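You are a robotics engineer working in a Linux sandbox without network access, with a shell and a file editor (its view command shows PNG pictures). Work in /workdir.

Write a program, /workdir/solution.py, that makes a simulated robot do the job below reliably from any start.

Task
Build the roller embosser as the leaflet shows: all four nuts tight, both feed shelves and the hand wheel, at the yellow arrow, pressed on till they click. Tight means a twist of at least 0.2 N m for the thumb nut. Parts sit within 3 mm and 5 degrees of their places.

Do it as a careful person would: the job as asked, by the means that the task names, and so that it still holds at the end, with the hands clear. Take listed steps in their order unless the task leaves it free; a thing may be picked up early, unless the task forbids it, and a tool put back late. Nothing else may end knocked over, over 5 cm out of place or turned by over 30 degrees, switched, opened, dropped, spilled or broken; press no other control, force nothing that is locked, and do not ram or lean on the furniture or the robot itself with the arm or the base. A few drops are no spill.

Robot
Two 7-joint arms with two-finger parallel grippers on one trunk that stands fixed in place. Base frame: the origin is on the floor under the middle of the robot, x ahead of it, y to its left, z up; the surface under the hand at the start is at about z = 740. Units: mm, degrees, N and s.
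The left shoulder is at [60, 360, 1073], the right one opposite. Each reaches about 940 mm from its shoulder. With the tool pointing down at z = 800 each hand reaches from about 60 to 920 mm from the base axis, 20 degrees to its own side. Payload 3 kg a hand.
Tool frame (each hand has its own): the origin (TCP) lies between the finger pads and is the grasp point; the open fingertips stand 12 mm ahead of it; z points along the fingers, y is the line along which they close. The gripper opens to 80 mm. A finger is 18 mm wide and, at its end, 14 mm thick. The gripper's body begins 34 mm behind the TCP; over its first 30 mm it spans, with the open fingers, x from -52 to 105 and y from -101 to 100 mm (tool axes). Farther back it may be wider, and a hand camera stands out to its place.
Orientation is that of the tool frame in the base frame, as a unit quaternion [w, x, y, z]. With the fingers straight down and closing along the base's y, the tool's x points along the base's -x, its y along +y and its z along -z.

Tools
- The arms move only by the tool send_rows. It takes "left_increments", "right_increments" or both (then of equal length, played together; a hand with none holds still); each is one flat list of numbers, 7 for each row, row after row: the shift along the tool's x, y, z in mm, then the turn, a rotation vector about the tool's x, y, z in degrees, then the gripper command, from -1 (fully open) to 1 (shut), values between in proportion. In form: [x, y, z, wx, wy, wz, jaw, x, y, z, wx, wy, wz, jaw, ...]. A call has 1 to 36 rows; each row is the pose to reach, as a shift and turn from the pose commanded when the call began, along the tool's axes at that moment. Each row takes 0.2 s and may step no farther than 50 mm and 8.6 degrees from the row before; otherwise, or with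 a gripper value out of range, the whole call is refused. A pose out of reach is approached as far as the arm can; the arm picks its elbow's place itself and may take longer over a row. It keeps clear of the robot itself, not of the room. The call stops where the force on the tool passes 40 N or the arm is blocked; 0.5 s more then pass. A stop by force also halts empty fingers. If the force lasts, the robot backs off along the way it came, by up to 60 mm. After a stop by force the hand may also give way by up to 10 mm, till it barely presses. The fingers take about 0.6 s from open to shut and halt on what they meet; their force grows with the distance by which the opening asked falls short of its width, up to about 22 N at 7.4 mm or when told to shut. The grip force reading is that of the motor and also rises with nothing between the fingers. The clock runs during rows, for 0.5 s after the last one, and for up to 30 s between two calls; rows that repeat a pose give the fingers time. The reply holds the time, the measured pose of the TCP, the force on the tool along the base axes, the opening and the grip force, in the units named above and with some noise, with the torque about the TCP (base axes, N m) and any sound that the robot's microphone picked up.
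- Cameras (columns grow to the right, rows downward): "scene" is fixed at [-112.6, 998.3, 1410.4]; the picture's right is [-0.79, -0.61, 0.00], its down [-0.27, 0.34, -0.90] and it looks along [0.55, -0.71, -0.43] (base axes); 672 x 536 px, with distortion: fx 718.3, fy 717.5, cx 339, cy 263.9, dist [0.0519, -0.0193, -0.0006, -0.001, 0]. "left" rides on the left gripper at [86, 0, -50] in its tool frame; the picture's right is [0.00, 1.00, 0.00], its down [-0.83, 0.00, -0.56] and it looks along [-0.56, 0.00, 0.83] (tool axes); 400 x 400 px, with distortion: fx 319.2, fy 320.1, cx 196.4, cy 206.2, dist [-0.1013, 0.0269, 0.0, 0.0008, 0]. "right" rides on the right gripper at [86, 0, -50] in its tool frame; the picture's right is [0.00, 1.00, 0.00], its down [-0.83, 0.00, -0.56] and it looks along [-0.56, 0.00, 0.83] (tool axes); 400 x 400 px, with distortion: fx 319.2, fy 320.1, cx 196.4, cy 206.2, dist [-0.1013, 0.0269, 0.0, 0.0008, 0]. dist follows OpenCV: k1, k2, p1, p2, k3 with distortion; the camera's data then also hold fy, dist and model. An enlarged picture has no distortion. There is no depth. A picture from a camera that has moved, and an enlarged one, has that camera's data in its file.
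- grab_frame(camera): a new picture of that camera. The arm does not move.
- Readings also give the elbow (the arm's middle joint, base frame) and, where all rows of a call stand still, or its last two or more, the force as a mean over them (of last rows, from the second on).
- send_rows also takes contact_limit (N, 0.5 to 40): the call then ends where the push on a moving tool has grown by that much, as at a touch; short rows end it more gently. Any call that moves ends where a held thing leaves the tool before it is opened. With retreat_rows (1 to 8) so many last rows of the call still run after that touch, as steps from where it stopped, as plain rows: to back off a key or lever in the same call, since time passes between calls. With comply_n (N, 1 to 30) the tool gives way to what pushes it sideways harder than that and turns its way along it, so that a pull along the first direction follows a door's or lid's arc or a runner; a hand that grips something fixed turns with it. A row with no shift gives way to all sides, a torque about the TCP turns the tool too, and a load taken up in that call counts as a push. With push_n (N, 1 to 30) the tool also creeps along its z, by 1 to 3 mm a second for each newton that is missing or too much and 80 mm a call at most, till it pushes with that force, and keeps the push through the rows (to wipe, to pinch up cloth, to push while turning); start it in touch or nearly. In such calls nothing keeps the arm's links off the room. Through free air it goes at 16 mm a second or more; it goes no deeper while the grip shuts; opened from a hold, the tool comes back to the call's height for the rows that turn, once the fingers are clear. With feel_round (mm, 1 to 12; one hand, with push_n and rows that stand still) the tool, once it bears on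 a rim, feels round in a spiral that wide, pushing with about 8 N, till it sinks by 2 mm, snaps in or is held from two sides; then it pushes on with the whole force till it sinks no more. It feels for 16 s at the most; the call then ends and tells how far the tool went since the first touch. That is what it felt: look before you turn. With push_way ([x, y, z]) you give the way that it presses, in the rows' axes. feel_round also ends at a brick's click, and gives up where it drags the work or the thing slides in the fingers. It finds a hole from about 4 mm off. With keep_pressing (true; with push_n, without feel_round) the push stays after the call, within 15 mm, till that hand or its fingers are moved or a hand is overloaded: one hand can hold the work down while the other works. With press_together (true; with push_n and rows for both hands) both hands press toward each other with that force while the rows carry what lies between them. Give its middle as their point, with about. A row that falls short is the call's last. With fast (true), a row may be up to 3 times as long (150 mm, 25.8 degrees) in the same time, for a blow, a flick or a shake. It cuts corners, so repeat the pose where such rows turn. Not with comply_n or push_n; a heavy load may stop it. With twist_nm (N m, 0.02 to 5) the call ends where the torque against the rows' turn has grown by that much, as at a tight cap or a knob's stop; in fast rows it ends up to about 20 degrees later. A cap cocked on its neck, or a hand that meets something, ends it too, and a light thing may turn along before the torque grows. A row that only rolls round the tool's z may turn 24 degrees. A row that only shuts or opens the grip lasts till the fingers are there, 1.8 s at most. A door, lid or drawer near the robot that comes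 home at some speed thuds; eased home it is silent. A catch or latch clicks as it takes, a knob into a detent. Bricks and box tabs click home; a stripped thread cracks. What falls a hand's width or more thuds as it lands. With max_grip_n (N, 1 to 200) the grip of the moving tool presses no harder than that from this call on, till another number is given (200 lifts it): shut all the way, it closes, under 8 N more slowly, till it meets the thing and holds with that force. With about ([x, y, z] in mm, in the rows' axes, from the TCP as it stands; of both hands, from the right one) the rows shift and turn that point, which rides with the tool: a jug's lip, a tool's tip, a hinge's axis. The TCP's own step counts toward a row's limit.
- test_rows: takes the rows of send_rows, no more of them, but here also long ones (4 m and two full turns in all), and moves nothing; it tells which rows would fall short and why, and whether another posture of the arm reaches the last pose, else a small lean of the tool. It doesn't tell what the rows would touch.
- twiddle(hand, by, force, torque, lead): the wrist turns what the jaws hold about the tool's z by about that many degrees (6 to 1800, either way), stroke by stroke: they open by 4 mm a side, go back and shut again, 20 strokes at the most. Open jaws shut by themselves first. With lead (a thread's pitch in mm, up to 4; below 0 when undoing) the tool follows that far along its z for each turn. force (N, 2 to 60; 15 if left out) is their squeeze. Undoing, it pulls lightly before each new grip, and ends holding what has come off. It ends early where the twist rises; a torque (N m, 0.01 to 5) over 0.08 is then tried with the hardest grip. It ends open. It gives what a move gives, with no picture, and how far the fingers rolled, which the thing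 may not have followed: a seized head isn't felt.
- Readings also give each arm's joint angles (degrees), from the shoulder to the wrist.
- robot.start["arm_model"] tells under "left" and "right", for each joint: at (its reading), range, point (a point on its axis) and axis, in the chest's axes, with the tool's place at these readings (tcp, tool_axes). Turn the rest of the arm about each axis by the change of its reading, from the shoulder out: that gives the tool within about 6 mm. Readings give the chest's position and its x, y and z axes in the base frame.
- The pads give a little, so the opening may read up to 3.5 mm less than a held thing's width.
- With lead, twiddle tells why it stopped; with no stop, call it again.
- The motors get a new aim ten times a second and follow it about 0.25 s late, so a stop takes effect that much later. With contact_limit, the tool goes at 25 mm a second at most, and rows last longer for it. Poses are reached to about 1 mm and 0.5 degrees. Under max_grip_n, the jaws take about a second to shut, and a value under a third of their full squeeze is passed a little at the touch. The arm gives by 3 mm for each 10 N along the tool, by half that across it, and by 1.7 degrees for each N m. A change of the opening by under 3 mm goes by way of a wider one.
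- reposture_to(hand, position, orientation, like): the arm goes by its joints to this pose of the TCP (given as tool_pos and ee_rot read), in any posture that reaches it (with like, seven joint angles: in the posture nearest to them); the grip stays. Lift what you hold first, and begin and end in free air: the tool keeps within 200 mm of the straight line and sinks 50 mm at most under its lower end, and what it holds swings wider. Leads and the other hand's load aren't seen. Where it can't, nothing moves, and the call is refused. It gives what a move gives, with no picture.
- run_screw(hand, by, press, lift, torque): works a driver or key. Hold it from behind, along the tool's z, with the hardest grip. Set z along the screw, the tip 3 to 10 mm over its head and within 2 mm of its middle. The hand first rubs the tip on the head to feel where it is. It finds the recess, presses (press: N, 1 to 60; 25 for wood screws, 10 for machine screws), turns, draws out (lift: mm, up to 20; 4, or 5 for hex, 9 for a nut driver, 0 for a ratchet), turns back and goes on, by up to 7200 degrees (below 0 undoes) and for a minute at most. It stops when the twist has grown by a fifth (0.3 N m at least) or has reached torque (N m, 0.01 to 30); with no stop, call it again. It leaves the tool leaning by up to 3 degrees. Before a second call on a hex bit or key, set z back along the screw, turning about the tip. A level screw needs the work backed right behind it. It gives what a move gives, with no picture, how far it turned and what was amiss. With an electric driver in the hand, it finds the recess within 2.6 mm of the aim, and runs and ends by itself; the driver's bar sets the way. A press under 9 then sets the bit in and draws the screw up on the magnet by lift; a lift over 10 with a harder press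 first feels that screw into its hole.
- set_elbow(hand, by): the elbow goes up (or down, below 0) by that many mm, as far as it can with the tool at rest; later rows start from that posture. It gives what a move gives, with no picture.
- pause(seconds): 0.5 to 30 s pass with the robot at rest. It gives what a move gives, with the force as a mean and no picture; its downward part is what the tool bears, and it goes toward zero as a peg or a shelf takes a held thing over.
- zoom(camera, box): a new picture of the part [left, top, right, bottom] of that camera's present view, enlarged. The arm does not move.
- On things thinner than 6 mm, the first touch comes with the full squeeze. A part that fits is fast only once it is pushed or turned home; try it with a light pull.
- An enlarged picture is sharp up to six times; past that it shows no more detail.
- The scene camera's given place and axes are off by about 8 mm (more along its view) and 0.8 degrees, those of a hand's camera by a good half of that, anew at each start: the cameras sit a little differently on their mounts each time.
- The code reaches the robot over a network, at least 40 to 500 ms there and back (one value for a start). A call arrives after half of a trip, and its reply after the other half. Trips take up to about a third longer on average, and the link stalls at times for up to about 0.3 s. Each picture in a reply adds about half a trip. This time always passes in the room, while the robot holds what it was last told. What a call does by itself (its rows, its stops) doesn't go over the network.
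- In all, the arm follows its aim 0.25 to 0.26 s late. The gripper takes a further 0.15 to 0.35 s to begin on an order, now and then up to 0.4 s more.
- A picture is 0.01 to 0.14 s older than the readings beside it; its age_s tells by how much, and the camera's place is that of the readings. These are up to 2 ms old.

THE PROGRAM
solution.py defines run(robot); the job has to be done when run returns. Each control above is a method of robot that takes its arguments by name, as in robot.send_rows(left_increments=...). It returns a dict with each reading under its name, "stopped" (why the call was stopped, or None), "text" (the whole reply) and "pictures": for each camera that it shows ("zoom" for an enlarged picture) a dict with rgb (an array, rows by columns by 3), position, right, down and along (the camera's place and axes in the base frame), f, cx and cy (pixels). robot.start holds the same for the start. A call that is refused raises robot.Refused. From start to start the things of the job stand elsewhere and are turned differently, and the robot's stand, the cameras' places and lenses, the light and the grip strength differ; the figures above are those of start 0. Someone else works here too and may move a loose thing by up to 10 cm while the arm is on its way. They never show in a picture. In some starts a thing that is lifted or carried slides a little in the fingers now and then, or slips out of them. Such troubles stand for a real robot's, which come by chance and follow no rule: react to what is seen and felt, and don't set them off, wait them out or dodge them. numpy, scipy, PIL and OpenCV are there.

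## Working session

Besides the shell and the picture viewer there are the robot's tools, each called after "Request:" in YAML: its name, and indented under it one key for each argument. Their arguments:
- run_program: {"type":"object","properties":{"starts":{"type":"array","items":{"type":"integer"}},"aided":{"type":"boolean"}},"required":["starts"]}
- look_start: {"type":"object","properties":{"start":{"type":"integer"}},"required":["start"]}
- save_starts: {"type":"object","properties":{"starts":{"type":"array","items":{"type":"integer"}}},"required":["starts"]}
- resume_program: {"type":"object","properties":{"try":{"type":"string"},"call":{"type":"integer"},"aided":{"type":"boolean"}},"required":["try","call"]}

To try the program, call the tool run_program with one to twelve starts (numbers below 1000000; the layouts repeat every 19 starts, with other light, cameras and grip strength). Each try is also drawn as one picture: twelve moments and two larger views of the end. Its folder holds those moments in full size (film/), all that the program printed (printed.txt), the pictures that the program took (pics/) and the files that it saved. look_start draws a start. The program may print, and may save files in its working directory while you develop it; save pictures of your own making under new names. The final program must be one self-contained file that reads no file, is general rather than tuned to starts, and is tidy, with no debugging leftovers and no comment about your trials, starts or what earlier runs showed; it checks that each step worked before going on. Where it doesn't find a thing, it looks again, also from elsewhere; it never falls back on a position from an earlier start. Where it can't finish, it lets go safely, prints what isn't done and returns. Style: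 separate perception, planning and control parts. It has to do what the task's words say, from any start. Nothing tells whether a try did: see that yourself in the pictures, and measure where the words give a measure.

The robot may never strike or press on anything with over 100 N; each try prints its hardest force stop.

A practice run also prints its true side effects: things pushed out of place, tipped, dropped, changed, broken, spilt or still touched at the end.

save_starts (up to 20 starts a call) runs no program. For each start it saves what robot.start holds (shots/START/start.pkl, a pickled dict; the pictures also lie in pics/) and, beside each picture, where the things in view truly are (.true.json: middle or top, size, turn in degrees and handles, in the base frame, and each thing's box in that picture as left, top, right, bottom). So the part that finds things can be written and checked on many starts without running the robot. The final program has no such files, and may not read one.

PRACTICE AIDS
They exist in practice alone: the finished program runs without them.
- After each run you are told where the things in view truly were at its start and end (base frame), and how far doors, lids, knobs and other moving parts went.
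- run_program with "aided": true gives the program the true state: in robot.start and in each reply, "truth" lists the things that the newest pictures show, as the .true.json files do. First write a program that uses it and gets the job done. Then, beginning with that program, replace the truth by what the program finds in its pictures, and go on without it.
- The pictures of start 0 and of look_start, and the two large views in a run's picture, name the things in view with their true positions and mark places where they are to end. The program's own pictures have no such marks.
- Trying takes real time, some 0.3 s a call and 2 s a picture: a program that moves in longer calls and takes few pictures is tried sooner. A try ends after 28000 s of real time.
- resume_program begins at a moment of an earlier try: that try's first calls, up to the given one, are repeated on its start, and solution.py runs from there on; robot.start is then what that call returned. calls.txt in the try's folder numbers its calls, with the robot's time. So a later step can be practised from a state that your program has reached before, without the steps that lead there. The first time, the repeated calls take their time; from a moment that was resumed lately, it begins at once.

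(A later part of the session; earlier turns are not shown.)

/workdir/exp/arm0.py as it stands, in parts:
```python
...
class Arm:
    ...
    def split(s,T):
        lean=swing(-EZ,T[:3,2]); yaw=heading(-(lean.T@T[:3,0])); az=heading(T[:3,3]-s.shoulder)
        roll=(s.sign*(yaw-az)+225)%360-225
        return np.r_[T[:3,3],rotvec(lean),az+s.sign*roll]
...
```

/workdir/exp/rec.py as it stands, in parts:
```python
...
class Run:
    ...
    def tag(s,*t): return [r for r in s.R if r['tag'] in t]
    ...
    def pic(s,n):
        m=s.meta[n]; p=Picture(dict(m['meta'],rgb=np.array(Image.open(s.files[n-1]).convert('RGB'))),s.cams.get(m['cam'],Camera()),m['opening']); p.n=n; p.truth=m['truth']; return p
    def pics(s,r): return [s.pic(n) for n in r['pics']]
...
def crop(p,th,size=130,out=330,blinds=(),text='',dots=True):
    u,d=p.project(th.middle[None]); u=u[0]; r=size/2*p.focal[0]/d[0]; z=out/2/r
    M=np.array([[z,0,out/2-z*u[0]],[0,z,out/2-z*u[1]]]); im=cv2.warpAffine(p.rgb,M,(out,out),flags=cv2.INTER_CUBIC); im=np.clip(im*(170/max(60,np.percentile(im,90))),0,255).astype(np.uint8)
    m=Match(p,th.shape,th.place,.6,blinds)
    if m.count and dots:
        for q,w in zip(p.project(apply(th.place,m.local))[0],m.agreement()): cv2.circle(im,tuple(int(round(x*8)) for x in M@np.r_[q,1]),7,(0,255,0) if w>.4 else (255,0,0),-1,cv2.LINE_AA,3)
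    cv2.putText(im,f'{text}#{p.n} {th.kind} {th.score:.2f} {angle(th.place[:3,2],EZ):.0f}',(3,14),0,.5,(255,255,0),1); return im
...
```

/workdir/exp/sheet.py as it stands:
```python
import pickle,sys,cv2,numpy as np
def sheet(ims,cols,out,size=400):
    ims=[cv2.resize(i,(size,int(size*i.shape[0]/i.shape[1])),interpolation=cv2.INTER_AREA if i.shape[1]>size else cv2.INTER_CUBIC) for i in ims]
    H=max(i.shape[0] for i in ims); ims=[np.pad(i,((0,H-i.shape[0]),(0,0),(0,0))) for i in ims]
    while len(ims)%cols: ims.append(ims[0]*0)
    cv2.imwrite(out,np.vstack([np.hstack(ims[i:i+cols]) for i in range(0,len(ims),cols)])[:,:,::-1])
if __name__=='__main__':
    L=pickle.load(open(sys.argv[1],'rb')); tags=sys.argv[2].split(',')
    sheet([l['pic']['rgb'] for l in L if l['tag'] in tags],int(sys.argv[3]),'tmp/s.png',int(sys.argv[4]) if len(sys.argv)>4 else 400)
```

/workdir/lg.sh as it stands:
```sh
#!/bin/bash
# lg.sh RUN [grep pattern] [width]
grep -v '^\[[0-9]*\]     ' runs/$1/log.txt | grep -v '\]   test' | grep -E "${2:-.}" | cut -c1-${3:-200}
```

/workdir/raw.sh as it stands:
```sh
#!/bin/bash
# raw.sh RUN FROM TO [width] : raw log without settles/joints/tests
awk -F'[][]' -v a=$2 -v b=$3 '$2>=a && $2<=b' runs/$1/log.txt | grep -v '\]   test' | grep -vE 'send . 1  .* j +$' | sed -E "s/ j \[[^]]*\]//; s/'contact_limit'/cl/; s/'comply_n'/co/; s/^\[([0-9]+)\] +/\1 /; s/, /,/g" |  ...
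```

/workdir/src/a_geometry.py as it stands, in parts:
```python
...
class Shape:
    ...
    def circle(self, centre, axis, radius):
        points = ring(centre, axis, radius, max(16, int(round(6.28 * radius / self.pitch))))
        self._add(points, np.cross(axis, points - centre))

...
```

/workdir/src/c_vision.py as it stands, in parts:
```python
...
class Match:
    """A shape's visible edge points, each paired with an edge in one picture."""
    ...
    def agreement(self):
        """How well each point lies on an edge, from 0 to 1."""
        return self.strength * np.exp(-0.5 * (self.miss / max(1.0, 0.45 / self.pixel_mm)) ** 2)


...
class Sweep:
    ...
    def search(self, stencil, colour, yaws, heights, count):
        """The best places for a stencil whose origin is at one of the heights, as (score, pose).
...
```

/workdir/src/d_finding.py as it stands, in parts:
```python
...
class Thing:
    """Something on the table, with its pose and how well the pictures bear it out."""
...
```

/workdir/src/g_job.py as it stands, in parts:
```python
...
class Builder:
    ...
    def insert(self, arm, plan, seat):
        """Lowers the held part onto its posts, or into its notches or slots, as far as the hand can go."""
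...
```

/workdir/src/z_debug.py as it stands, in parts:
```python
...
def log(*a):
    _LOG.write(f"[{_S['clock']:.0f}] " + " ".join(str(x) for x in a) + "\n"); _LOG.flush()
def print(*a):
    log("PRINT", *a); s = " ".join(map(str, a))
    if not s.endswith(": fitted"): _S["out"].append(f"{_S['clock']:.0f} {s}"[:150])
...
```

```bash
cd /workdir; dmesg 2>/dev/null | tail -3; for s in 1 5 7 16; do ./lg.sh 019_start$s 'AGAIN nut|HELD nut|SEAT nut' 170 | head -9 | sed -E 's/ d\[.*\]\[[^]]*\] / /'; done | cut -c1-140; cat > tmp/t3.py <<'EOF'
import sys; sys.path.insert(0,'/workdir/exp')
from rec import *
ims=[]
for name in ('019_start1','019_start7'):
    R=Run(name)
    r=[x for x in R.tag('again') if x['kind']=='nut'][0]; th=Thing('nut',r['place'],r['score'])
    ims+=[crop(p,th,50,400) for p in R.pics(r)]
    r=[x for x in R.tag('held') if x['kind']=='nut'][0]; th=Thing('nut',r['place'],r['score'])
    ims+=[crop(p,th,60,400) for p in R.pics(r)]
    print([t for t in R.pics(r)[0].truth if 'nut' in t['name']][:1])
sheet(ims,3,'tmp/a.png',400)
EOF
python tmp/t3.py
```

```text
[1080] AGAIN nut 3s [87, 88] 0.68 [668.0, 293.1, 755.5] y0.0 t1.3 TRUE[668.0, 292.0, 756.0] y120.0 t0
[1111] HELD nut 90 0.9 [-1.2, -0.1, 0.6][0.2, -2.1, 0.0] [511.9, -70.4, 875.0] y-88.4 t2.1 TRUE[512.0, -68.0, 878.0] y92.0 t1
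[1159] SEAT nut [91] 0.7 [-1.2, 0.6, 5.2][-0.8, -1.0, 0.0] [512.7, -68.2, 856.7] y-88.6 t1.2 TRUE[511.0, -70.0, 858.0] y92.0 t0
[1159] SEAT nut [91] 0.7 [-1.2, 0.6, 5.1][-0.8, -1.0, 0.0] [512.7, -68.2, 856.7] y-88.6 t1.2 TRUE[511.0, -70.0, 858.0] y92.0 t0
[1214] AGAIN nut 4s [94, 95] 0.69 [510.4, -69.8, 858.7] y-0.0 t1.8 TRUE[511.0, -70.0, 858.0] y92.0 t0
[1258] AGAIN nut 4s [97, 98] 0.68 [507.4, -70.4, 858.7] y-0.0 t1.7 TRUE[508.0, -71.0, 859.0] y96.0 t0
[1301] AGAIN nut 4s [100, 101] 0.67 [506.3, -71.6, 859.0] y0.0 t1.8 TRUE[507.0, -72.0, 859.0] y97.0 t0
[1343] AGAIN nut 5s [103, 104] 0.67 [505.3, -71.8, 859.0] y30.3 t4.1 TRUE[506.0, -72.0, 859.0] y97.0 t0
[1386] AGAIN nut 0s [106, 107] 0.71 [502.5, -71.5, 858.5] y30.3 t1.0 TRUE[503.0, -72.0, 859.0] y98.0 t0
[1028] AGAIN nut 3s [90, 91] 0.66 [639.8, -44.0, 748.2] y12.1 t0.9 TRUE[640.0, -44.0, 748.0] y-109.0 t0
[1059] HELD nut 93 0.77 [-1.9, -0.2, 0.9][0.0, 0.2, 0.0] [463.9, -18.8, 875.2] y-89.9 t0.3 TRUE[464.0, -20.0, 876.0] y-46.0 t0
[1317] SEAT nut [94] 0.58 [-1.9, -0.3, -1.3][-1.0, 1.9, 0.0] [461.9, -16.5, 850.6] y-89.8 t2.1 TRUE[462.0, -17.0, 852.0] y-71.0 t0
[1341] AGAIN nut 4s [95, 96] 0.67 [443.9, 40.2, 755.5] y1.8 t1.1 TRUE[444.0, 41.0, 756.0] y56.0 t0
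[1379] HELD nut 98 0.79 [-0.3, -0.3, -0.1][-0.1, 0.8, 0.0] [514.3, -19.1, 875.3] y120.4 t0.8 TRUE[514.0, -18.0, 876.0] y24.0 t0
[1697] SEAT nut [99] 0.07 [-0.4, 0.6, -1.1][-2.0, -1.7, -0.0] [514.1, -17.1, 850.8] y120.6 t2.7 TRUE[506.0, -17.0, 852.0] y1.0 t0
[1708] SEAT nut [99, 100, 101] 0.73 [0.1, 0.1, 0.1][0.7, 0.3, -0.0] [506.2, -18.2, 852.0] y123.6 t0.8 TRUE[506.0, -17.0, 852.0] y1.0 t0
[1736] AGAIN nut 3s [102, 103] 0.69 [584.0, 107.0, 755.9] y-10.2 t1.8 TRUE[584.0, 107.0, 756.0] y-40.0 t0
[1773] HELD nut 105 0.8 [-2.7, -0.1, 1.7][-0.2, 0.7, 0.0] [517.7, -175.9, 874.8] y-116.4 t0.4 TRUE[517.0, -177.0, 876.0] y-56.0 t0
[1070] AGAIN nut 3s [88, 89] 0.67 [455.0, 61.3, 755.4] y-0.0 t0.8 TRUE[455.0, 62.0, 756.0] y-162.0 t0
[1166] AGAIN nut 3s [94, 95] 0.65 [499.7, 91.0, 755.6] y0.3 t0.5 TRUE[500.0, 92.0, 756.0] y-161.0 t0
[1209] HELD nut 97 0.8 [-2.2, -0.5, 1.1][-0.1, -0.5, -0.0] [488.0, -229.1, 875.6] y69.3 t0.4 TRUE[487.0, -230.0, 877.0] y180.0 t1
[1444] SEAT nut [98] 0.62 [1.6, 0.7, -1.1][0.3, -0.7, 0.0] [488.0, -233.6, 850.5] y68.8 t0.8 TRUE[486.0, -232.0, 852.0] y159.0 t0
[1467] AGAIN nut 0s [99, 100] 0.70 [673.7, 77.2, 747.8] y-4.1 t1.9 TRUE[674.0, 77.0, 748.0] y-70.0 t0
[1495] HELD nut 102 0.83 [-0.7, -0.0, 0.0][-0.0, 0.1, 0.0] [434.8, -240.6, 875.1] y-81.1 t0.1 TRUE[435.0, -239.0, 876.0] y-102.0 t0
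[1795] SEAT nut [103] 0.64 [1.1, -0.5, -0.9][-0.3, -0.8, -0.0] [431.4, -242.5, 850.7] y-82.1 t0.8 TRUE[432.0, -241.0, 852.0] y-130.0 t0
[1818] AGAIN nut 3s [104, 105] 0.66 [561.9, 93.6, 756.0] y-14.3 t0.5 TRUE[562.0, 94.0, 756.0] y36.0 t0
[1855] HELD nut 107 0.79 [-4.5, -0.5, 1.3][-0.0, -4.2, -0.0] [464.0, -72.1, 873.1] y-111.8 t4.2 TRUE[462.0, -75.0, 875.0] y13.0 t2
[1298] AGAIN nut 0s [102, 103] 0.73 [517.6, 120.1, 755.5] y-4.5 t0.5 TRUE[517.0, 121.0, 756.0] y116.0 t0
[1342] HELD nut 105 0.78 [-4.4, -0.0, 3.0][-0.1, -0.4, 0.0] [554.2, -131.8, 873.4] y-106.8 t0.8 TRUE[553.0, -135.0, 875.0] y43.0 t1
[1345] HELD nut 106 0.79 [-0.9, -0.2, 0.4][-0.1, -0.6, 0.0] [552.9, -134.4, 875.0] y-106.8 t0.7 TRUE[552.0, -138.0, 877.0] y43.0 t1
[1670] SEAT nut [107] 0.14 [-2.3, -1.1, 0.8][0.7, 0.9, 0.0] [553.9, -137.6, 852.8] y-106.9 t1.2 TRUE[548.0, -142.0, 852.0] y28.0 t0
[1684] SEAT nut [107, 108, 109] 0.63 [0.2, -0.4, -0.4][0.3, 0.3, 0.0] [547.8, -141.2, 851.5] y-108.0 t0.4 TRUE[548.0, -142.0, 852.0] y28.0 t
[1720] AGAIN nut 0s [110, 111] 0.79 [666.5, 150.2, 755.4] y-3.1 t0.5 TRUE[666.0, 151.0, 756.0] y-87.0 t0
[1748] HELD nut 113 0.81 [-1.0, 0.7, 0.7][-0.1, 1.0, 0.0] [566.2, 24.2, 876.0] y-78.1 t1.4 TRUE[565.0, 27.0, 877.0] y-100.0 t1
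[2000] SEAT nut [114] 0.59 [-0.4, -1.2, -1.1][-0.7, -0.4, -0.0] [565.3, 27.0, 850.8] y-77.6 t0.8 TRUE[564.0, 28.0, 852.0] y-126.0 t0
[2023] AGAIN nut 0s [115, 116] 0.78 [598.3, 124.5, 755.6] y-11.3 t0.7 TRUE[598.0, 125.0, 756.0] y90.0 t0
[{'name': 'thumb nut', 'centre': [512.0, -68.0, 878.0], 'size': [26.0, 26.0, 16.0], 'yaw': 92.0, 'tilt': 1, 'foot_top_z': [869.0, 886.0]}]
[{'name': 'thumb nut', 'centre': [674.0, 77.0, 748.0], 'size': [26.0, 26.0, 16.0], 'yaw': -70.0, 'tilt': 0, 'foot_top_z': [740.0, 756.0]}]
```

View /workdir/tmp/a.png

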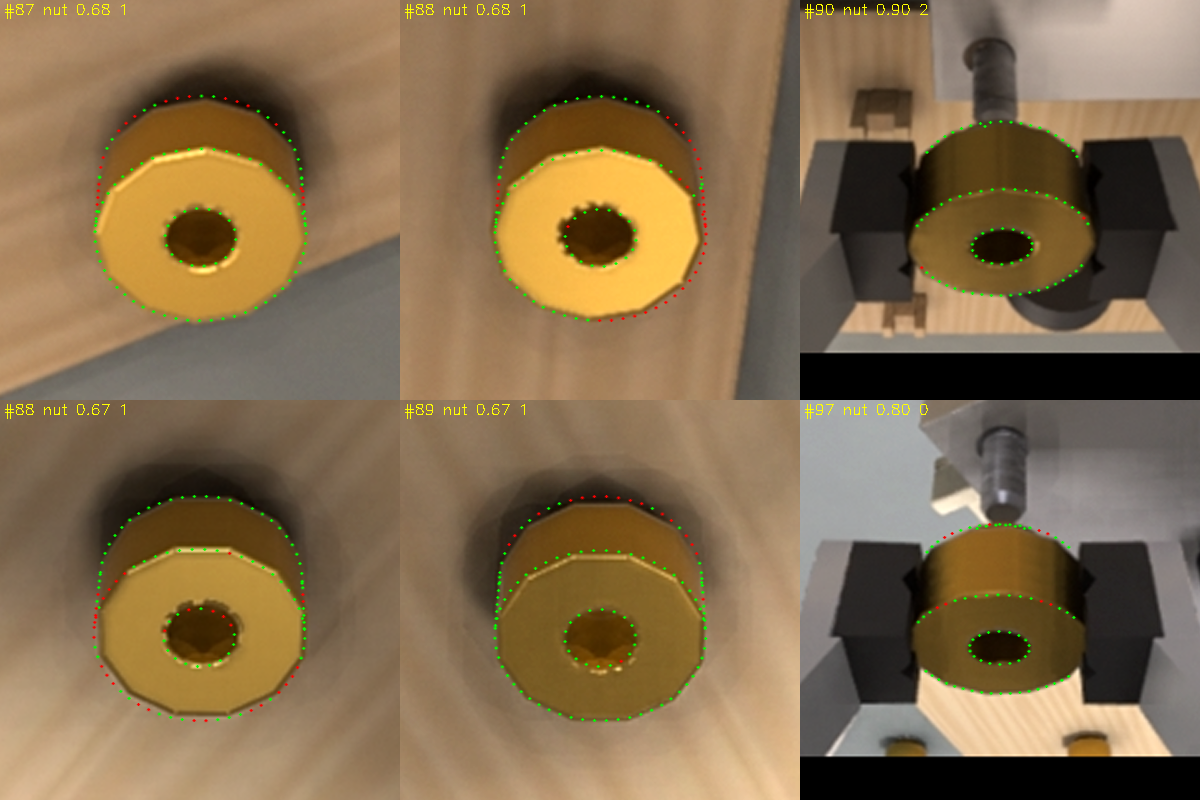

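```bash
cd /workdir; ./lg.sh 019_start5 'BASE|PRINT' 130 | awk -F'[][]' '$2>1000' | sed -E 's/\[[^]]*\]\[[^]]*\] //' | head -22; awk -F'[][]' '$2>=1383 && $2<=1697' runs/019_start5/log.txt | grep -vE 'send . 1  .* j +$' | sed -E "s/\{'by[^}]*\}//; s/, /,/g; s/^\[([0-9]+)\] +/\1 /" | cut -c1-210
```

```text
[1004] BASE [89] True 0.83 [490.2, -100.5, 740.0] y-89.9 t0.0 TRUE[490.0, -100.0, 800.0] y-90.0 
[1004] PRINT bridge plate: fitted
[1059] BASE [93] True 0.64 [490.4, -100.7, 740.0] y-89.9 t0.0 TRUE[490.0, -100.0, 800.0] y-90.0 t
[1317] BASE [94] True 0.56 [488.4, -98.4, 740.1] y-89.8 t0.0 TRUE[488.0, -97.0, 800.0] y-90.0 t0
[1317] PRINT thumb nut: fitted
[1379] BASE [98] True 0.79 [488.3, -97.8, 740.1] y-89.4 t0.0 TRUE[488.0, -97.0, 800.0] y-90.0 t0
[1697] BASE [99] False 0.26 [488.3, -97.8, 740.1] y-89.4 t0.0 TRUE[485.0, -99.0, 800.0] y-86.0 t0
[1708] BASE [99, 100, 101] False 0.29 [488.3, -97.8, 740.1] y-89.4 t0.0 TRUE[485.0, -99.0, 800.0] y
[1708] BASE [99, 100, 101] True 0.76 [485.2, -99.6, 740.0] y-86.4 t0.0 TRUE[485.0, -99.0, 800.0]
[1708] PRINT thumb nut: fitted
[1773] BASE [105] True 0.8 [485.6, -99.2, 740.0] y-86.4 t0.0 TRUE[485.0, -99.0, 800.0] y-86.0 t0
[2138] BASE [106] False 0.08 [485.6, -99.2, 740.0] y-86.4 t0.0 TRUE[480.0, -104.0, 800.0] y-92.0 t0
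[2152] BASE [106, 107, 108] False 0.18 [485.6, -99.2, 740.0] y-86.4 t0.0 TRUE[480.0, -104.0, 800.0]
[2152] BASE [106, 107, 108] True 0.73 [480.1, -104.4, 740.0] y-92.3 t0.0 TRUE[480.0, -104.0, 800.
[2152] PRINT thumb nut: fitted
[2240] BASE [112] True 0.83 [479.9, -104.5, 740.0] y-92.4 t0.0 TRUE[480.0, -104.0, 800.0] y-92
[2244] BASE [113] True 0.81 [479.9, -104.4, 740.0] y-92.4 t0.0 TRUE[480.0, -104.0, 800.0] y-92.0 
[2490] BASE [114] True 0.81 [478.3, -105.4, 740.0] y-93.1 t0.0 TRUE[478.0, -105.0, 800.0] y-93
[2490] PRINT thumb nut: fitted
[2773] PRINT thumb nut: it doesn't get tight
[2790] PRINT thumb nut: the hand met something on its way
[2810] PRINT thumb nut: the hand met something on its way
1385 send l 6 {'contact_limit': 10.0,'comply_n': 2} [514.0,-17.2,866.0] F [0.0,-0.4,0.7] w 25.4 j [13,24,25,122,-16,30,-9] STOP row 6: changed 
1386 send l 1 {'contact_limit': 8.3,'comply_n': 2} [514.0,-17.2,866.0] F [0.4,0.0,2.5] w 25.4 j   
1388 send l 1 {'contact_limit': 6.5,'comply_n': 2} [514.0,-17.2,866.0] F [-1.6,0.8,4.4] w 25.4 j   
1391 send l 3  [513.2,-17.5,865.7] F [-0.6,-0.4,0.1] w 40.1 j [15,26,24,118,-16,38,-8]  
1413 twid l 0  [513.9,-17.1,864.5] F [-0.4,-0.7,-1.3] w 39.3 j [-10,38,52,116,-43,47,-171]  fingers rolled: 360.0 | strokes: 3
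1415 send l 3  [514.0,-17.0,865.5] F [1.5,0.2,-0.2] w 39.3 j [-11,38,53,116,-42,47,-172]  
1447 twid l 0  [513.6,-16.9,864.2] F [-0.4,0.4,0.2] w 39.4 j [-9,37,51,116,-41,46,-173]  fingers rolled: 360.0 | strokes: 3
1449 send l 3  [513.5,-18.3,864.1] F [0.4,-0.5,0.4] w 39.4 j [-9,37,51,116,-41,46,-173]  
1481 twid l 0  [513.4,-16.8,862.9] F [0.6,-0.1,-0.6] w 39.4 j [-9,37,50,116,-41,45,-173]  fingers rolled: 360.0 | strokes: 3
1483 send l 3  [513.4,-16.8,862.9] F [0.5,1.1,0.1] w 39.4 j [-9,37,50,116,-41,45,-173]  
1514 twid l 0  [513.3,-16.5,861.7] F [0.6,0.0,0.1] w 40.2 j [-8,37,50,116,-40,46,-174]  fingers rolled: 360.0 | strokes: 3
1516 send l 3  [514.0,-17.3,861.7] F [0.0,0.0,0.9] w 40.2 j [-8,37,50,116,-40,45,-174]  
1547 twid l 0  [513.7,-16.7,860.5] F [-0.1,-0.4,-0.4] w 40.0 j [-8,37,50,116,-40,45,-174]  fingers rolled: 360.0 | strokes: 3
1549 send l 3  [514.3,-17.4,860.6] F [0.0,0.3,-0.1] w 40.0 j [-8,37,50,116,-40,45,-174]  
1579 twid l 0  [513.2,-16.1,859.9] F [0.1,-0.6,-0.6] w 39.9 j [-8,37,50,116,-40,44,-174]  fingers rolled: 360.0 | strokes: 3
1581 send l 3  [513.7,-17.1,860.0] F [0.5,-0.6,0.2] w 39.9 j [-8,37,50,116,-40,45,-174]  
1616 twid l 0  [514.7,-14.7,863.4] F [-0.3,-0.3,0.0] w 39.2 j [-8,36,50,116,-40,45,-174]  fingers rolled: 360.0 | strokes: 3
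1618 send l 3  [512.7,-18.0,858.5] F [0.1,0.1,-0.5] w 39.2 j [-8,37,49,116,-40,45,-174]  
1654 twid l 0  [511.2,-10.1,860.7] F [-0.3,-0.2,0.2] w 38.4 j [-9,36,50,117,-40,44,-174]  fingers rolled: 360.0 | strokes: 3
1655 send l 3  [514.2,-17.3,858.1] F [-0.1,-0.1,-0.7] w 38.4 j [-7,37,49,116,-40,45,-174]  
1692 twid l 0  [504.4,-13.3,872.8] F [-1.4,1.0,1.5] w 79.9 j [15,24,24,120,-15,38,-37] STOP changed fingers rolled: 85.0 | strokes: 2
1696 send l 3  [504.5,-12.7,892.7] F [0.0,-0.7,0.3] w 35.6 j [14,21,25,120,-13,40,-38]  
1697 BASE [99] False 0.26 [0.0,0.0,0.0][0.0,0.0,0.0] [488.3,-97.8,740.1] y-89.4 t0.0 TRUE[485.0,-99.0,800.0] y-86.0 t0
1697 SEAT nut [99] 0.07 [-0.4,0.6,-1.1][-2.0,-1.7,-0.0] [514.1,-17.1,850.8] y120.6 t2.7 TRUE[506.0,-17.0,852.0] y1.0 t0
```

```bash
cd /workdir; cat > exp/tw.py <<'EOF'
import sys,re
for run in sys.argv[1:]:
    print('==',run); last=None; line=''
    for l in open(f'/workdir/runs/{run}/log.txt'):
        m=re.search(r'(twid|send) (\w) \d+ (?:\{.*?\})? \[([^\]]*)\]',l)
        if 'PRINT' in l and 'nut' in l: print(line,'|',l.split('PRINT thumb nut:')[-1].strip()[:30]); line=''
        if not m: continue
        p=[float(x) for x in m[3].split(',')]
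        if m[1]=='twid':
            d=((p[0]-last[0])**2+(p[1]-last[1])**2)**.5
            st=re.search(r'STOP (.*?) fingers rolled',l); ro=re.search(r'rolled: ([-\d.]+) \| strokes: (\d+)',l)
            line+=f" {m[2]}[{d:.1f} z{p[2]-800:.1f}"+(f" {ro[1][:-2]}/{ro[2]}" if ro and (ro[1]!='360.0' or ro[2]!='3') else '')+(' '+st[1][-22:] if st else '')+']'
        last=p
    print(line)
EOF
python exp/tw.py 019_start5 019_start7 019_start16 | grep -v '^ |' | cut -c1-420; grep -h 'twid.*STOP' runs/019_start7/log.txt | head -2 | cut -c120-400
```

```text
== 019_start5
 r[0.2 z65.4 360/4] r[1.4 z64.5 360/4] r[0.9 z63.4 360/4] r[1.1 z62.5 360/4] r[1.3 z60.1 360/4] r[1.2 z59.9 360/4] r[3.4 z63.2 330/5 o the torque asked for] | fitted
 l[0.8 z64.5] l[0.5 z64.2] l[1.5 z62.9] l[0.3 z61.7] l[0.7 z60.5] l[1.6 z59.9] l[2.6 z63.4] l[8.0 z60.7] l[10.7 z72.8 85/2 changed] | fitted
 r[1.0 z65.7 360/4] r[0.2 z64.3 360/4] r[0.4 z63.2 360/4] r[0.9 z61.8 360/4] r[1.2 z60.2 360/4] r[1.3 z60.1 360/4] r[4.2 z60.3 360/4] r[5.8 z61.8 360/5] r[14.4 z64.7 209/6 o the torque asked for] | fitted
 r[1.4 z64.9 360/4] r[0.1 z64.1 360/4] r[0.1 z63.9 360/4] r[0.8 z60.9 360/4] r[1.3 z60.6 360/4] r[0.6 z59.3 360/4] r[1.6 z60.8 181/4 o the torque asked for] | fitted
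 r[1.6 z60.7 207/4 o the torque asked for] r[4.2 z61.4 360/5] r[3.6 z64.3 320/5 o the torque asked for] r[4.3 z58.6 71/3 o the torque asked for] r[4.5 z61.1 360/4] r[1.2 z62.8 360/4] r[0.5 z62.1 360/5] | it doesn't get tight
 r[6.5 z61.6 360/4] r[2.2 z62.4 360/4] r[1.6 z63.9 360/5] | it doesn't get tight

== 019_start7
 r[0.6 z65.0 360/4] r[0.9 z65.0 360/4] r[0.9 z62.8 360/4] r[1.2 z62.1 360/4] r[1.1 z60.3 360/4] r[1.2 z59.4 360/4] r[1.9 z59.6 113/3 o the torque asked for] | fitted
 l[0.4 z66.4] l[0.8 z63.8] l[0.6 z62.0] l[1.5 z61.3] l[0.4 z60.0] l[1.0 z58.5] l[1.8 z61.5 360/4] l[2.0 z59.1 256/5 o the torque asked for] | fitted
 r[1.3 z66.0 360/4] r[1.1 z64.4 360/4] r[1.1 z63.8 360/4] r[1.2 z62.4 360/4] r[0.6 z60.5 360/4] r[1.7 z59.6 360/4] r[1.2 z59.1 159/5 o the torque asked for] | fitted
 l[1.4 z63.8] l[0.5 z64.7] l[1.3 z63.2] l[0.9 z61.7] l[0.2 z60.5] l[0.8 z59.2] l[3.3 z61.5 360/5] l[0.5 z59.4 45/2 o the torque asked for] | fitted
 r[1.8 z59.6 190/4 o the torque asked for] l[2.8 z60.9 348/5 o the torque asked for] r[1.6 z59.0 197/5 o the torque asked for] r[2.3 z58.4 170/4 o the torque asked for]
== 019_start16
 r[0.7 z67.2] r[1.8 z64.6] r[1.9 z62.5] r[1.9 z61.4] r[1.8 z60.8] r[2.6 z59.7] r[5.0 z60.9 360/5] r[7.2 z63.0] r[5.5 z58.2 89/3 lip, at about 0.27 N m] | fitted
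 l[1.6 z65.0] l[1.1 z64.2] l[1.7 z63.0] l[1.7 z61.0] l[1.8 z61.3] l[1.1 z59.9] l[3.4 z60.6 292/6 o the torque asked for] | fitted
 l[0.6 z64.1] l[0.5 z63.5] l[1.3 z63.4] l[1.4 z62.1] l[1.7 z60.5] l[1.1 z59.7] l[1.1 z62.1] l[19.8 z61.9 191/4 o the torque asked for] | fitted
 r[0.4 z66.3] r[1.1 z64.1] r[0.9 z63.3] r[1.5 z61.2] r[1.1 z60.4] r[1.2 z58.8] r[2.7 z60.4 309/4 o the torque asked for] | fitted
 r[0.5 z59.0 233/4 o the torque asked for] r[2.8 z60.8 360/5] r[0.7 z60.8 360/4] r[1.0 z61.0 295/5 o the torque asked for] r[0.8 z59.5 175/4 o the torque asked for] r[1.2 z61.4 360/5] r[1.6 z60.8 213/7 o the torque asked for]
7.8 j [14, 6, 2, 148, 0, 25, 68] STOP the twist at the wrist rose to the torque asked for fingers rolled: 113.0 | strokes: 3
.1 j [41, 44, 20, 87, -19, 51, -41] STOP the twist at the wrist rose to the torque asked for fingers rolled: 256.0 | strokes: 5
```

```bash
cd /workdir
./lg.sh 019_start12 . 175 | awk -F'[][]' '$2>600 && $2<1100' | grep -v FIND; ./lg.sh 019_start15 . 175 | awk -F'[][]' '$2>925 && $2<1030'; cat exp/short.py
```

```text
[608] HELD pink 53 0.79 [-0.6, -0.6, -1.6][0.0, -0.4, -0.1] [580.3, -39.7, 856.9] y-88.2 t0.2 TRUE[580.0, -51.0, 856.0] y-177.0 t90
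[608] BASE [53] True 0.8 [0.5, 0.3, 0.2][-0.0, -0.0, -0.0] [581.1, -39.9, 740.3] y-88.3 t0.1 TRUE[581.0, -40.0, 800.0] y-88.0 t0
[628] BASE [54] True 0.79 [-0.1, -0.3, 0.1][0.0, 0.0, -0.1] [581.0, -40.2, 740.4] y-88.3 t0.1 TRUE[581.0, -40.0, 800.0] y-88.0 t0
[628] SEAT pink [54] 0.72 [0.6, -0.4, 0.5][-0.0, -0.4, 0.2] [580.8, -40.8, 819.6] y-88.2 t0.4 TRUE[581.0, -51.0, 819.0] y-178.0 t90
[628] PRINT pink roller: fitted
[654] AGAIN shelf 0s [55, 56] 0.64 [432.2, -82.1, 772.6] y122.7 t0.7 d[1.0, 0.2, -0.5][0.4, 0.3, -0.1] TRUE[432.0, -82.0, 773.0] y-57.0 t0
[654] PLAN 1s shelf arm-1 w6/24 lean 1>0 to [624.0, -38.9, 783.3] y-88.3 t0.1 grasp[46.0, 15.0, 35.0]
[665] CONF 57 [-0.1, 0.1, -0.6][-0.1, -0.3, 0.1] TRUE[432.0, -82.0, 773.0] y-57.0 t0
[683] HELD shelf 58 0.76 [-0.3, 0.0, -0.9][0.4, -3.4, -0.1] [624.1, -39.1, 826.0] y-88.5 t3.3 TRUE[623.0, -39.0, 826.0] y-89.0 t0
[683] BASE [58] True 0.64 [-0.6, -0.2, -0.2][-0.0, 0.0, 0.3] [580.4, -40.4, 740.2] y-88.1 t0.1 TRUE[581.0, -40.0, 800.0] y-88.0 t0
[687] HELD shelf 59 0.73 [-1.4, -0.2, 3.6][-0.0, 1.4, -0.2] [624.3, -39.5, 822.0] y-87.7 t1.4 TRUE[622.0, -40.0, 825.0] y-88.0 t3
[687] BASE [59] True 0.74 [0.7, -0.3, -0.1][-0.0, 0.0, -0.2] [581.1, -40.7, 740.1] y-88.3 t0.1 TRUE[581.0, -40.0, 800.0] y-88.0 t0
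[692] HELD shelf 60 0.71 [-0.8, 0.3, 0.4][-0.1, -0.3, 0.1] [624.1, -40.0, 824.7] y-88.3 t0.1 TRUE[621.0, -40.0, 828.0] y-89.0 t2
[692] BASE [60] True 0.66 [-0.3, -0.1, -0.1][-0.0, 0.0, 0.4] [580.8, -40.8, 740.0] y-87.9 t0.1 TRUE[581.0, -40.0, 800.0] y-88.0 t0
[794] BASE [61] True 0.76 [0.3, 0.8, 0.2][0.0, 0.0, -0.3] [581.1, -39.9, 740.2] y-88.2 t0.1 TRUE[581.0, -40.0, 800.0] y-88.0 t0
[794] SEAT shelf [61] 0.22 [0.5, -0.0, 10.9][6.1, 0.1, 0.4] [624.2, -39.1, 794.0] y-87.8 t6.0 TRUE[627.0, -39.0, 786.0] y-88.0 t12
[811] BASE [61, 62, 63] True 0.74 [-0.1, -0.1, 0.2][-0.0, 0.0, -0.0] [581.1, -40.0, 740.4] y-88.2 t0.1 TRUE[581.0, -40.0, 800.0] y-88.0 t0
[811] SEAT shelf [61, 62, 63] 0.16 [0.6, -2.2, 1.9][-0.2, -1.5, -0.1] [621.9, -39.4, 785.2] y-88.3 t1.5 TRUE[627.0, -39.0, 786.0] y-88.0 t12
[846] PRINT feed shelf: it doesn't show in its place
[889] BASE [67, 68] True 0.62 [-0.3, -0.1, 0.1][-0.0, 0.0, -0.1] [580.8, -40.1, 740.4] y-88.3 t0.1 TRUE[581.0, -40.0, 800.0] y-88.0 t0
[917] AGAIN shelf 5s [69, 70] 0.59 [836.4, 219.8, 771.7] y163.8 t0.5 d[0.7, 0.4, 0.1][0.2, -0.4, 0.1] TRUE[837.0, 221.0, 773.0] y-16.0 t0
[917] PLAN 3s shelf arm1 w6/24 lean 1>0 to [623.8, -38.8, 783.4] y-88.3 t0.1 grasp[46.0, 15.0, 35.0]
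[935] CONF 71 [0.2, -0.0, 0.1][0.2, 0.3, 0.1] TRUE[837.0, 221.0, 773.0] y-16.0 t0
[971] PRINT feed shelf: the hand met something on its way
[997] BASE [72, 73] True 0.62 [-0.1, -0.1, 0.0][-0.0, 0.0, 0.0] [580.7, -40.2, 740.5] y-88.3 t0.1 TRUE[581.0, -40.0, 800.0] y-88.0 t0
[1028] AGAIN shelf 4s [74, 75] 0.58 [841.9, 230.3, 771.7] y161.4 t0.2 d[5.4, 10.5, -0.1][0.1, -0.3, -2.5] TRUE[842.0, 231.0, 773.0] y-19.0 t0
[1028] PLAN 2s shelf arm1 w6/24 lean 0>0 to [623.8, -38.9, 783.4] y-88.3 t0.1 grasp[46.0, 15.0, 35.0]
[1044] CONF 76 [0.2, -0.1, 0.1][-0.2, 0.4, 0.0] TRUE[842.0, 231.0, 773.0] y-19.0 t0
[1069] PRINT feed shelf: the arm fell short of its way
[1098] BASE [77, 78] True 0.63 [0.1, 0.1, 0.0][-0.0, 0.0, -0.0] [580.9, -40.1, 740.5] y-88.3 t0.1 TRUE[581.0, -40.0, 800.0] y-88.0 t0
[946] PLAN 39s red arm-1 w74/80 lean 13>15 to [300.0, 210.0, 753.8] y-30.0 t0.0 grasp[2.7, 0.0, 10.1]
[946] PRINT red pressure block: setting it down elsewhere for a better grip
[963] CONF 83 [-0.3, -0.4, 0.9][-0.1, -3.7, -0.1] TRUE[469.0, 200.0, 750.0] y-175.0 t30
[1008] FIND 0s {'red': 1} [84, 85] 
[1008] AGAIN red 1s [84, 85] 0.00 [300.2, 210.2, 755.1] y-28.8 t4.5 d[0.2, 0.2, 1.2][-3.8, 2.5, 1.2] TRUE[477.0, -81.0, 830.0] y-177.0 t0
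[1027] FIND 4s {'red': 1} [86, 87, 88] 
[1027] PRINT red pressure block: it is not where it was seen
def _build(self):
    self.hands.park()
    self.persist("finding the kit", self.lookout.get_bearings)
    for kind in ("black", "black", "grey", "white", "white", "pink", "wheel"):
        self.persist(NAMES[kind], self.fit_next, kind)
    self.hands.park()
Builder.build = _build
ATTEMPTS = 3
```

```bash
cd /workdir; ./raw.sh 019_start12 692 794 150 | grep -v '^[0-9]* send r 1 {'; ./lg.sh 019_start15 FIND 900 | head -2 | cut -c150-; cat > tmp/t3.py <<'EOF'
import sys; sys.path.insert(0,'/workdir/exp')
from rec import *
R=Run('019_start12'); ims=[]
for r in [x for x in R.tag('held') if x['kind']=='shelf'][:3]:
    p=R.pics(r)[0]; th=Thing('shelf',r['place'],r['score']); im=p.rgb.copy(); m=Match(p,th.shape,th.place,.6)
    for q,w in zip(m.pixels,m.agreement()): cv2.circle(im,tuple(int(round(x*8)) for x in q),7,(0,255,0) if w>.4 else (255,0,0),-1,cv2.LINE_AA,3)
    ims.append(im)
ims+=[R.pic(n).rgb for n in (61,62,63)]
sheet(ims,3,'tmp/a.png',400)
EOF
python tmp/t3.py
```

```text
692 HELD shelf 60 0.71 [-0.8,0.3,0.4][-0.1,-0.3,0.1] [624.1,-40.0,824.7] y-88.3 t0.1 TRUE[621.0,-40.0,828.0] y-89.0 t2
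692 BASE [60] True 0.66 [-0.3,-0.1,-0.1][-0.0,0.0,0.4] [580.8,-40.8,740.0] y-87.9 t0.1 TRUE[581.0,-40.0,800.0] y-88.0 t0
694 send r 3  [638.7,-85.2,862.6] F [0.1,0.4,-0.4] w 5.2  
700 send r 15 {cl: 10.0,co: 2} [639.7,-85.0,823.8] F [-0.4,-0.3,7.5] w 5.2  
702 send r 2 {cl: 3.0,co: 2} [640.4,-84.8,822.9] F [0.1,1.4,0.5] w 5.2 STOP row 2: changed 
704 send r 2 {cl: 9.8,co: 2} [641.1,-84.6,822.7] F [-0.1,-1.0,6.1] w 5.2  
706 send r 2 {cl: 4.2,co: 2} [642.8,-84.6,821.6] F [-0.3,-0.5,0.9] w 5.2 STOP row 2: changed 
713 send r 4  [642.4,-84.6,887.6] F [-0.5,-0.1,-0.2] w 16.0  
716 send r 3  [642.8,-84.4,891.9] F [0.4,0.5,0.1] w 16.0  
722 send r 11  [628.0,-38.6,891.1] F [-0.3,-1.0,0.1] w 0.1  
728 send r 9 {cl: 8} [627.6,-39.3,824.1] F [0.1,0.0,-0.3] w 0.1  
732 send r 11 {cl: 10.0} [628.0,-39.4,822.7] F [-0.2,-0.7,0.7] w 0.1 STOP row 6: changed 
735 send r 4  [626.7,-39.3,890.6] F [-0.8,0.3,0.2] w 0.1  
740 send r 6  [629.2,-63.3,891.6] F [0.4,1.0,0.1] w 0.1  
746 send r 9 {cl: 8} [629.1,-62.4,824.3] F [-0.5,-0.3,0.1] w 0.1  
750 send r 11 {cl: 15.0} [629.2,-62.2,822.4] F [-0.1,0.1,0.3] w 0.1 STOP row 8: changed 
754 send r 4  [628.5,-62.4,890.5] F [0.5,0.8,0.2] w 0.1  
759 send r 8  [627.1,-16.2,890.3] F [0.0,-0.9,0.3] w 0.1  
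764 send r 9 {cl: 8} [627.6,-15.4,823.5] F [-0.1,-0.2,0.1] w 0.1  
769 send r 11 {cl: 15.0} [628.0,-15.3,822.0] F [0.3,-0.4,1.6] w 0.1 STOP row 8: changed 
772 send r 4  [626.6,-15.6,891.1] F [0.3,-0.7,0.3] w 0.1  
777 send r 6  [627.0,-39.5,891.0] F [-0.4,-0.2,-0.7] w 0.1  
783 send r 9 {cl: 8} [626.7,-38.8,824.2] F [-0.4,-0.7,0.0] w 0.1  
787 send r 11 {cl: 24.0} [628.2,-39.2,822.2] F [0.3,-0.9,1.3] w 0.1 STOP row 10: changed 
791 send r 4  [626.8,-39.2,889.6] F [-0.4,0.3,-0.2] w 0.1  
794 BASE [61] True 0.76 [0.3,0.8,0.2][0.0,0.0,-0.3] [581.1,-39.9,740.2] y-88.2 t0.1 TRUE[581.0,-40.0,800.0] y-88.0 t0
794 SEAT shelf [61] 0.22 [0.5,-0.0,10.9][6.1,0.1,0.4] [624.2,-39.1,794.0] y-87.8 t6.0 TRUE[627.0,-39.0,786.0] y-88.0 t12
 [291, 313, 744] t0
0] bridge 0.71 [740, -344, 751] t1; shelf 0.71 [513, 372, 776] t5; black 0.75 [748, 224, 764] t1; white 0.68 [835, 190, 754] t4; black 0.75 [654, 206, 764] t0; pink 0.60 [574, -363, 766] t0; red 0.75 [793, 385, 743] t8; white 0.74 [544, 251, 762] t1; shelf 0.57 [505, 85, 774] t4; red 0.74 [469, 201, 749] t27; grey 0.57 [509, -370, 767] t1; wheel 0.63 [648, -354, 773] t3; nut 0.76 [649, 126, 754] t6; nut 0.76 [593, 126, 755] t7; nut 0.66 [708, 152, 754] t6; nut 0.46 [756, 79, 745] t30
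```

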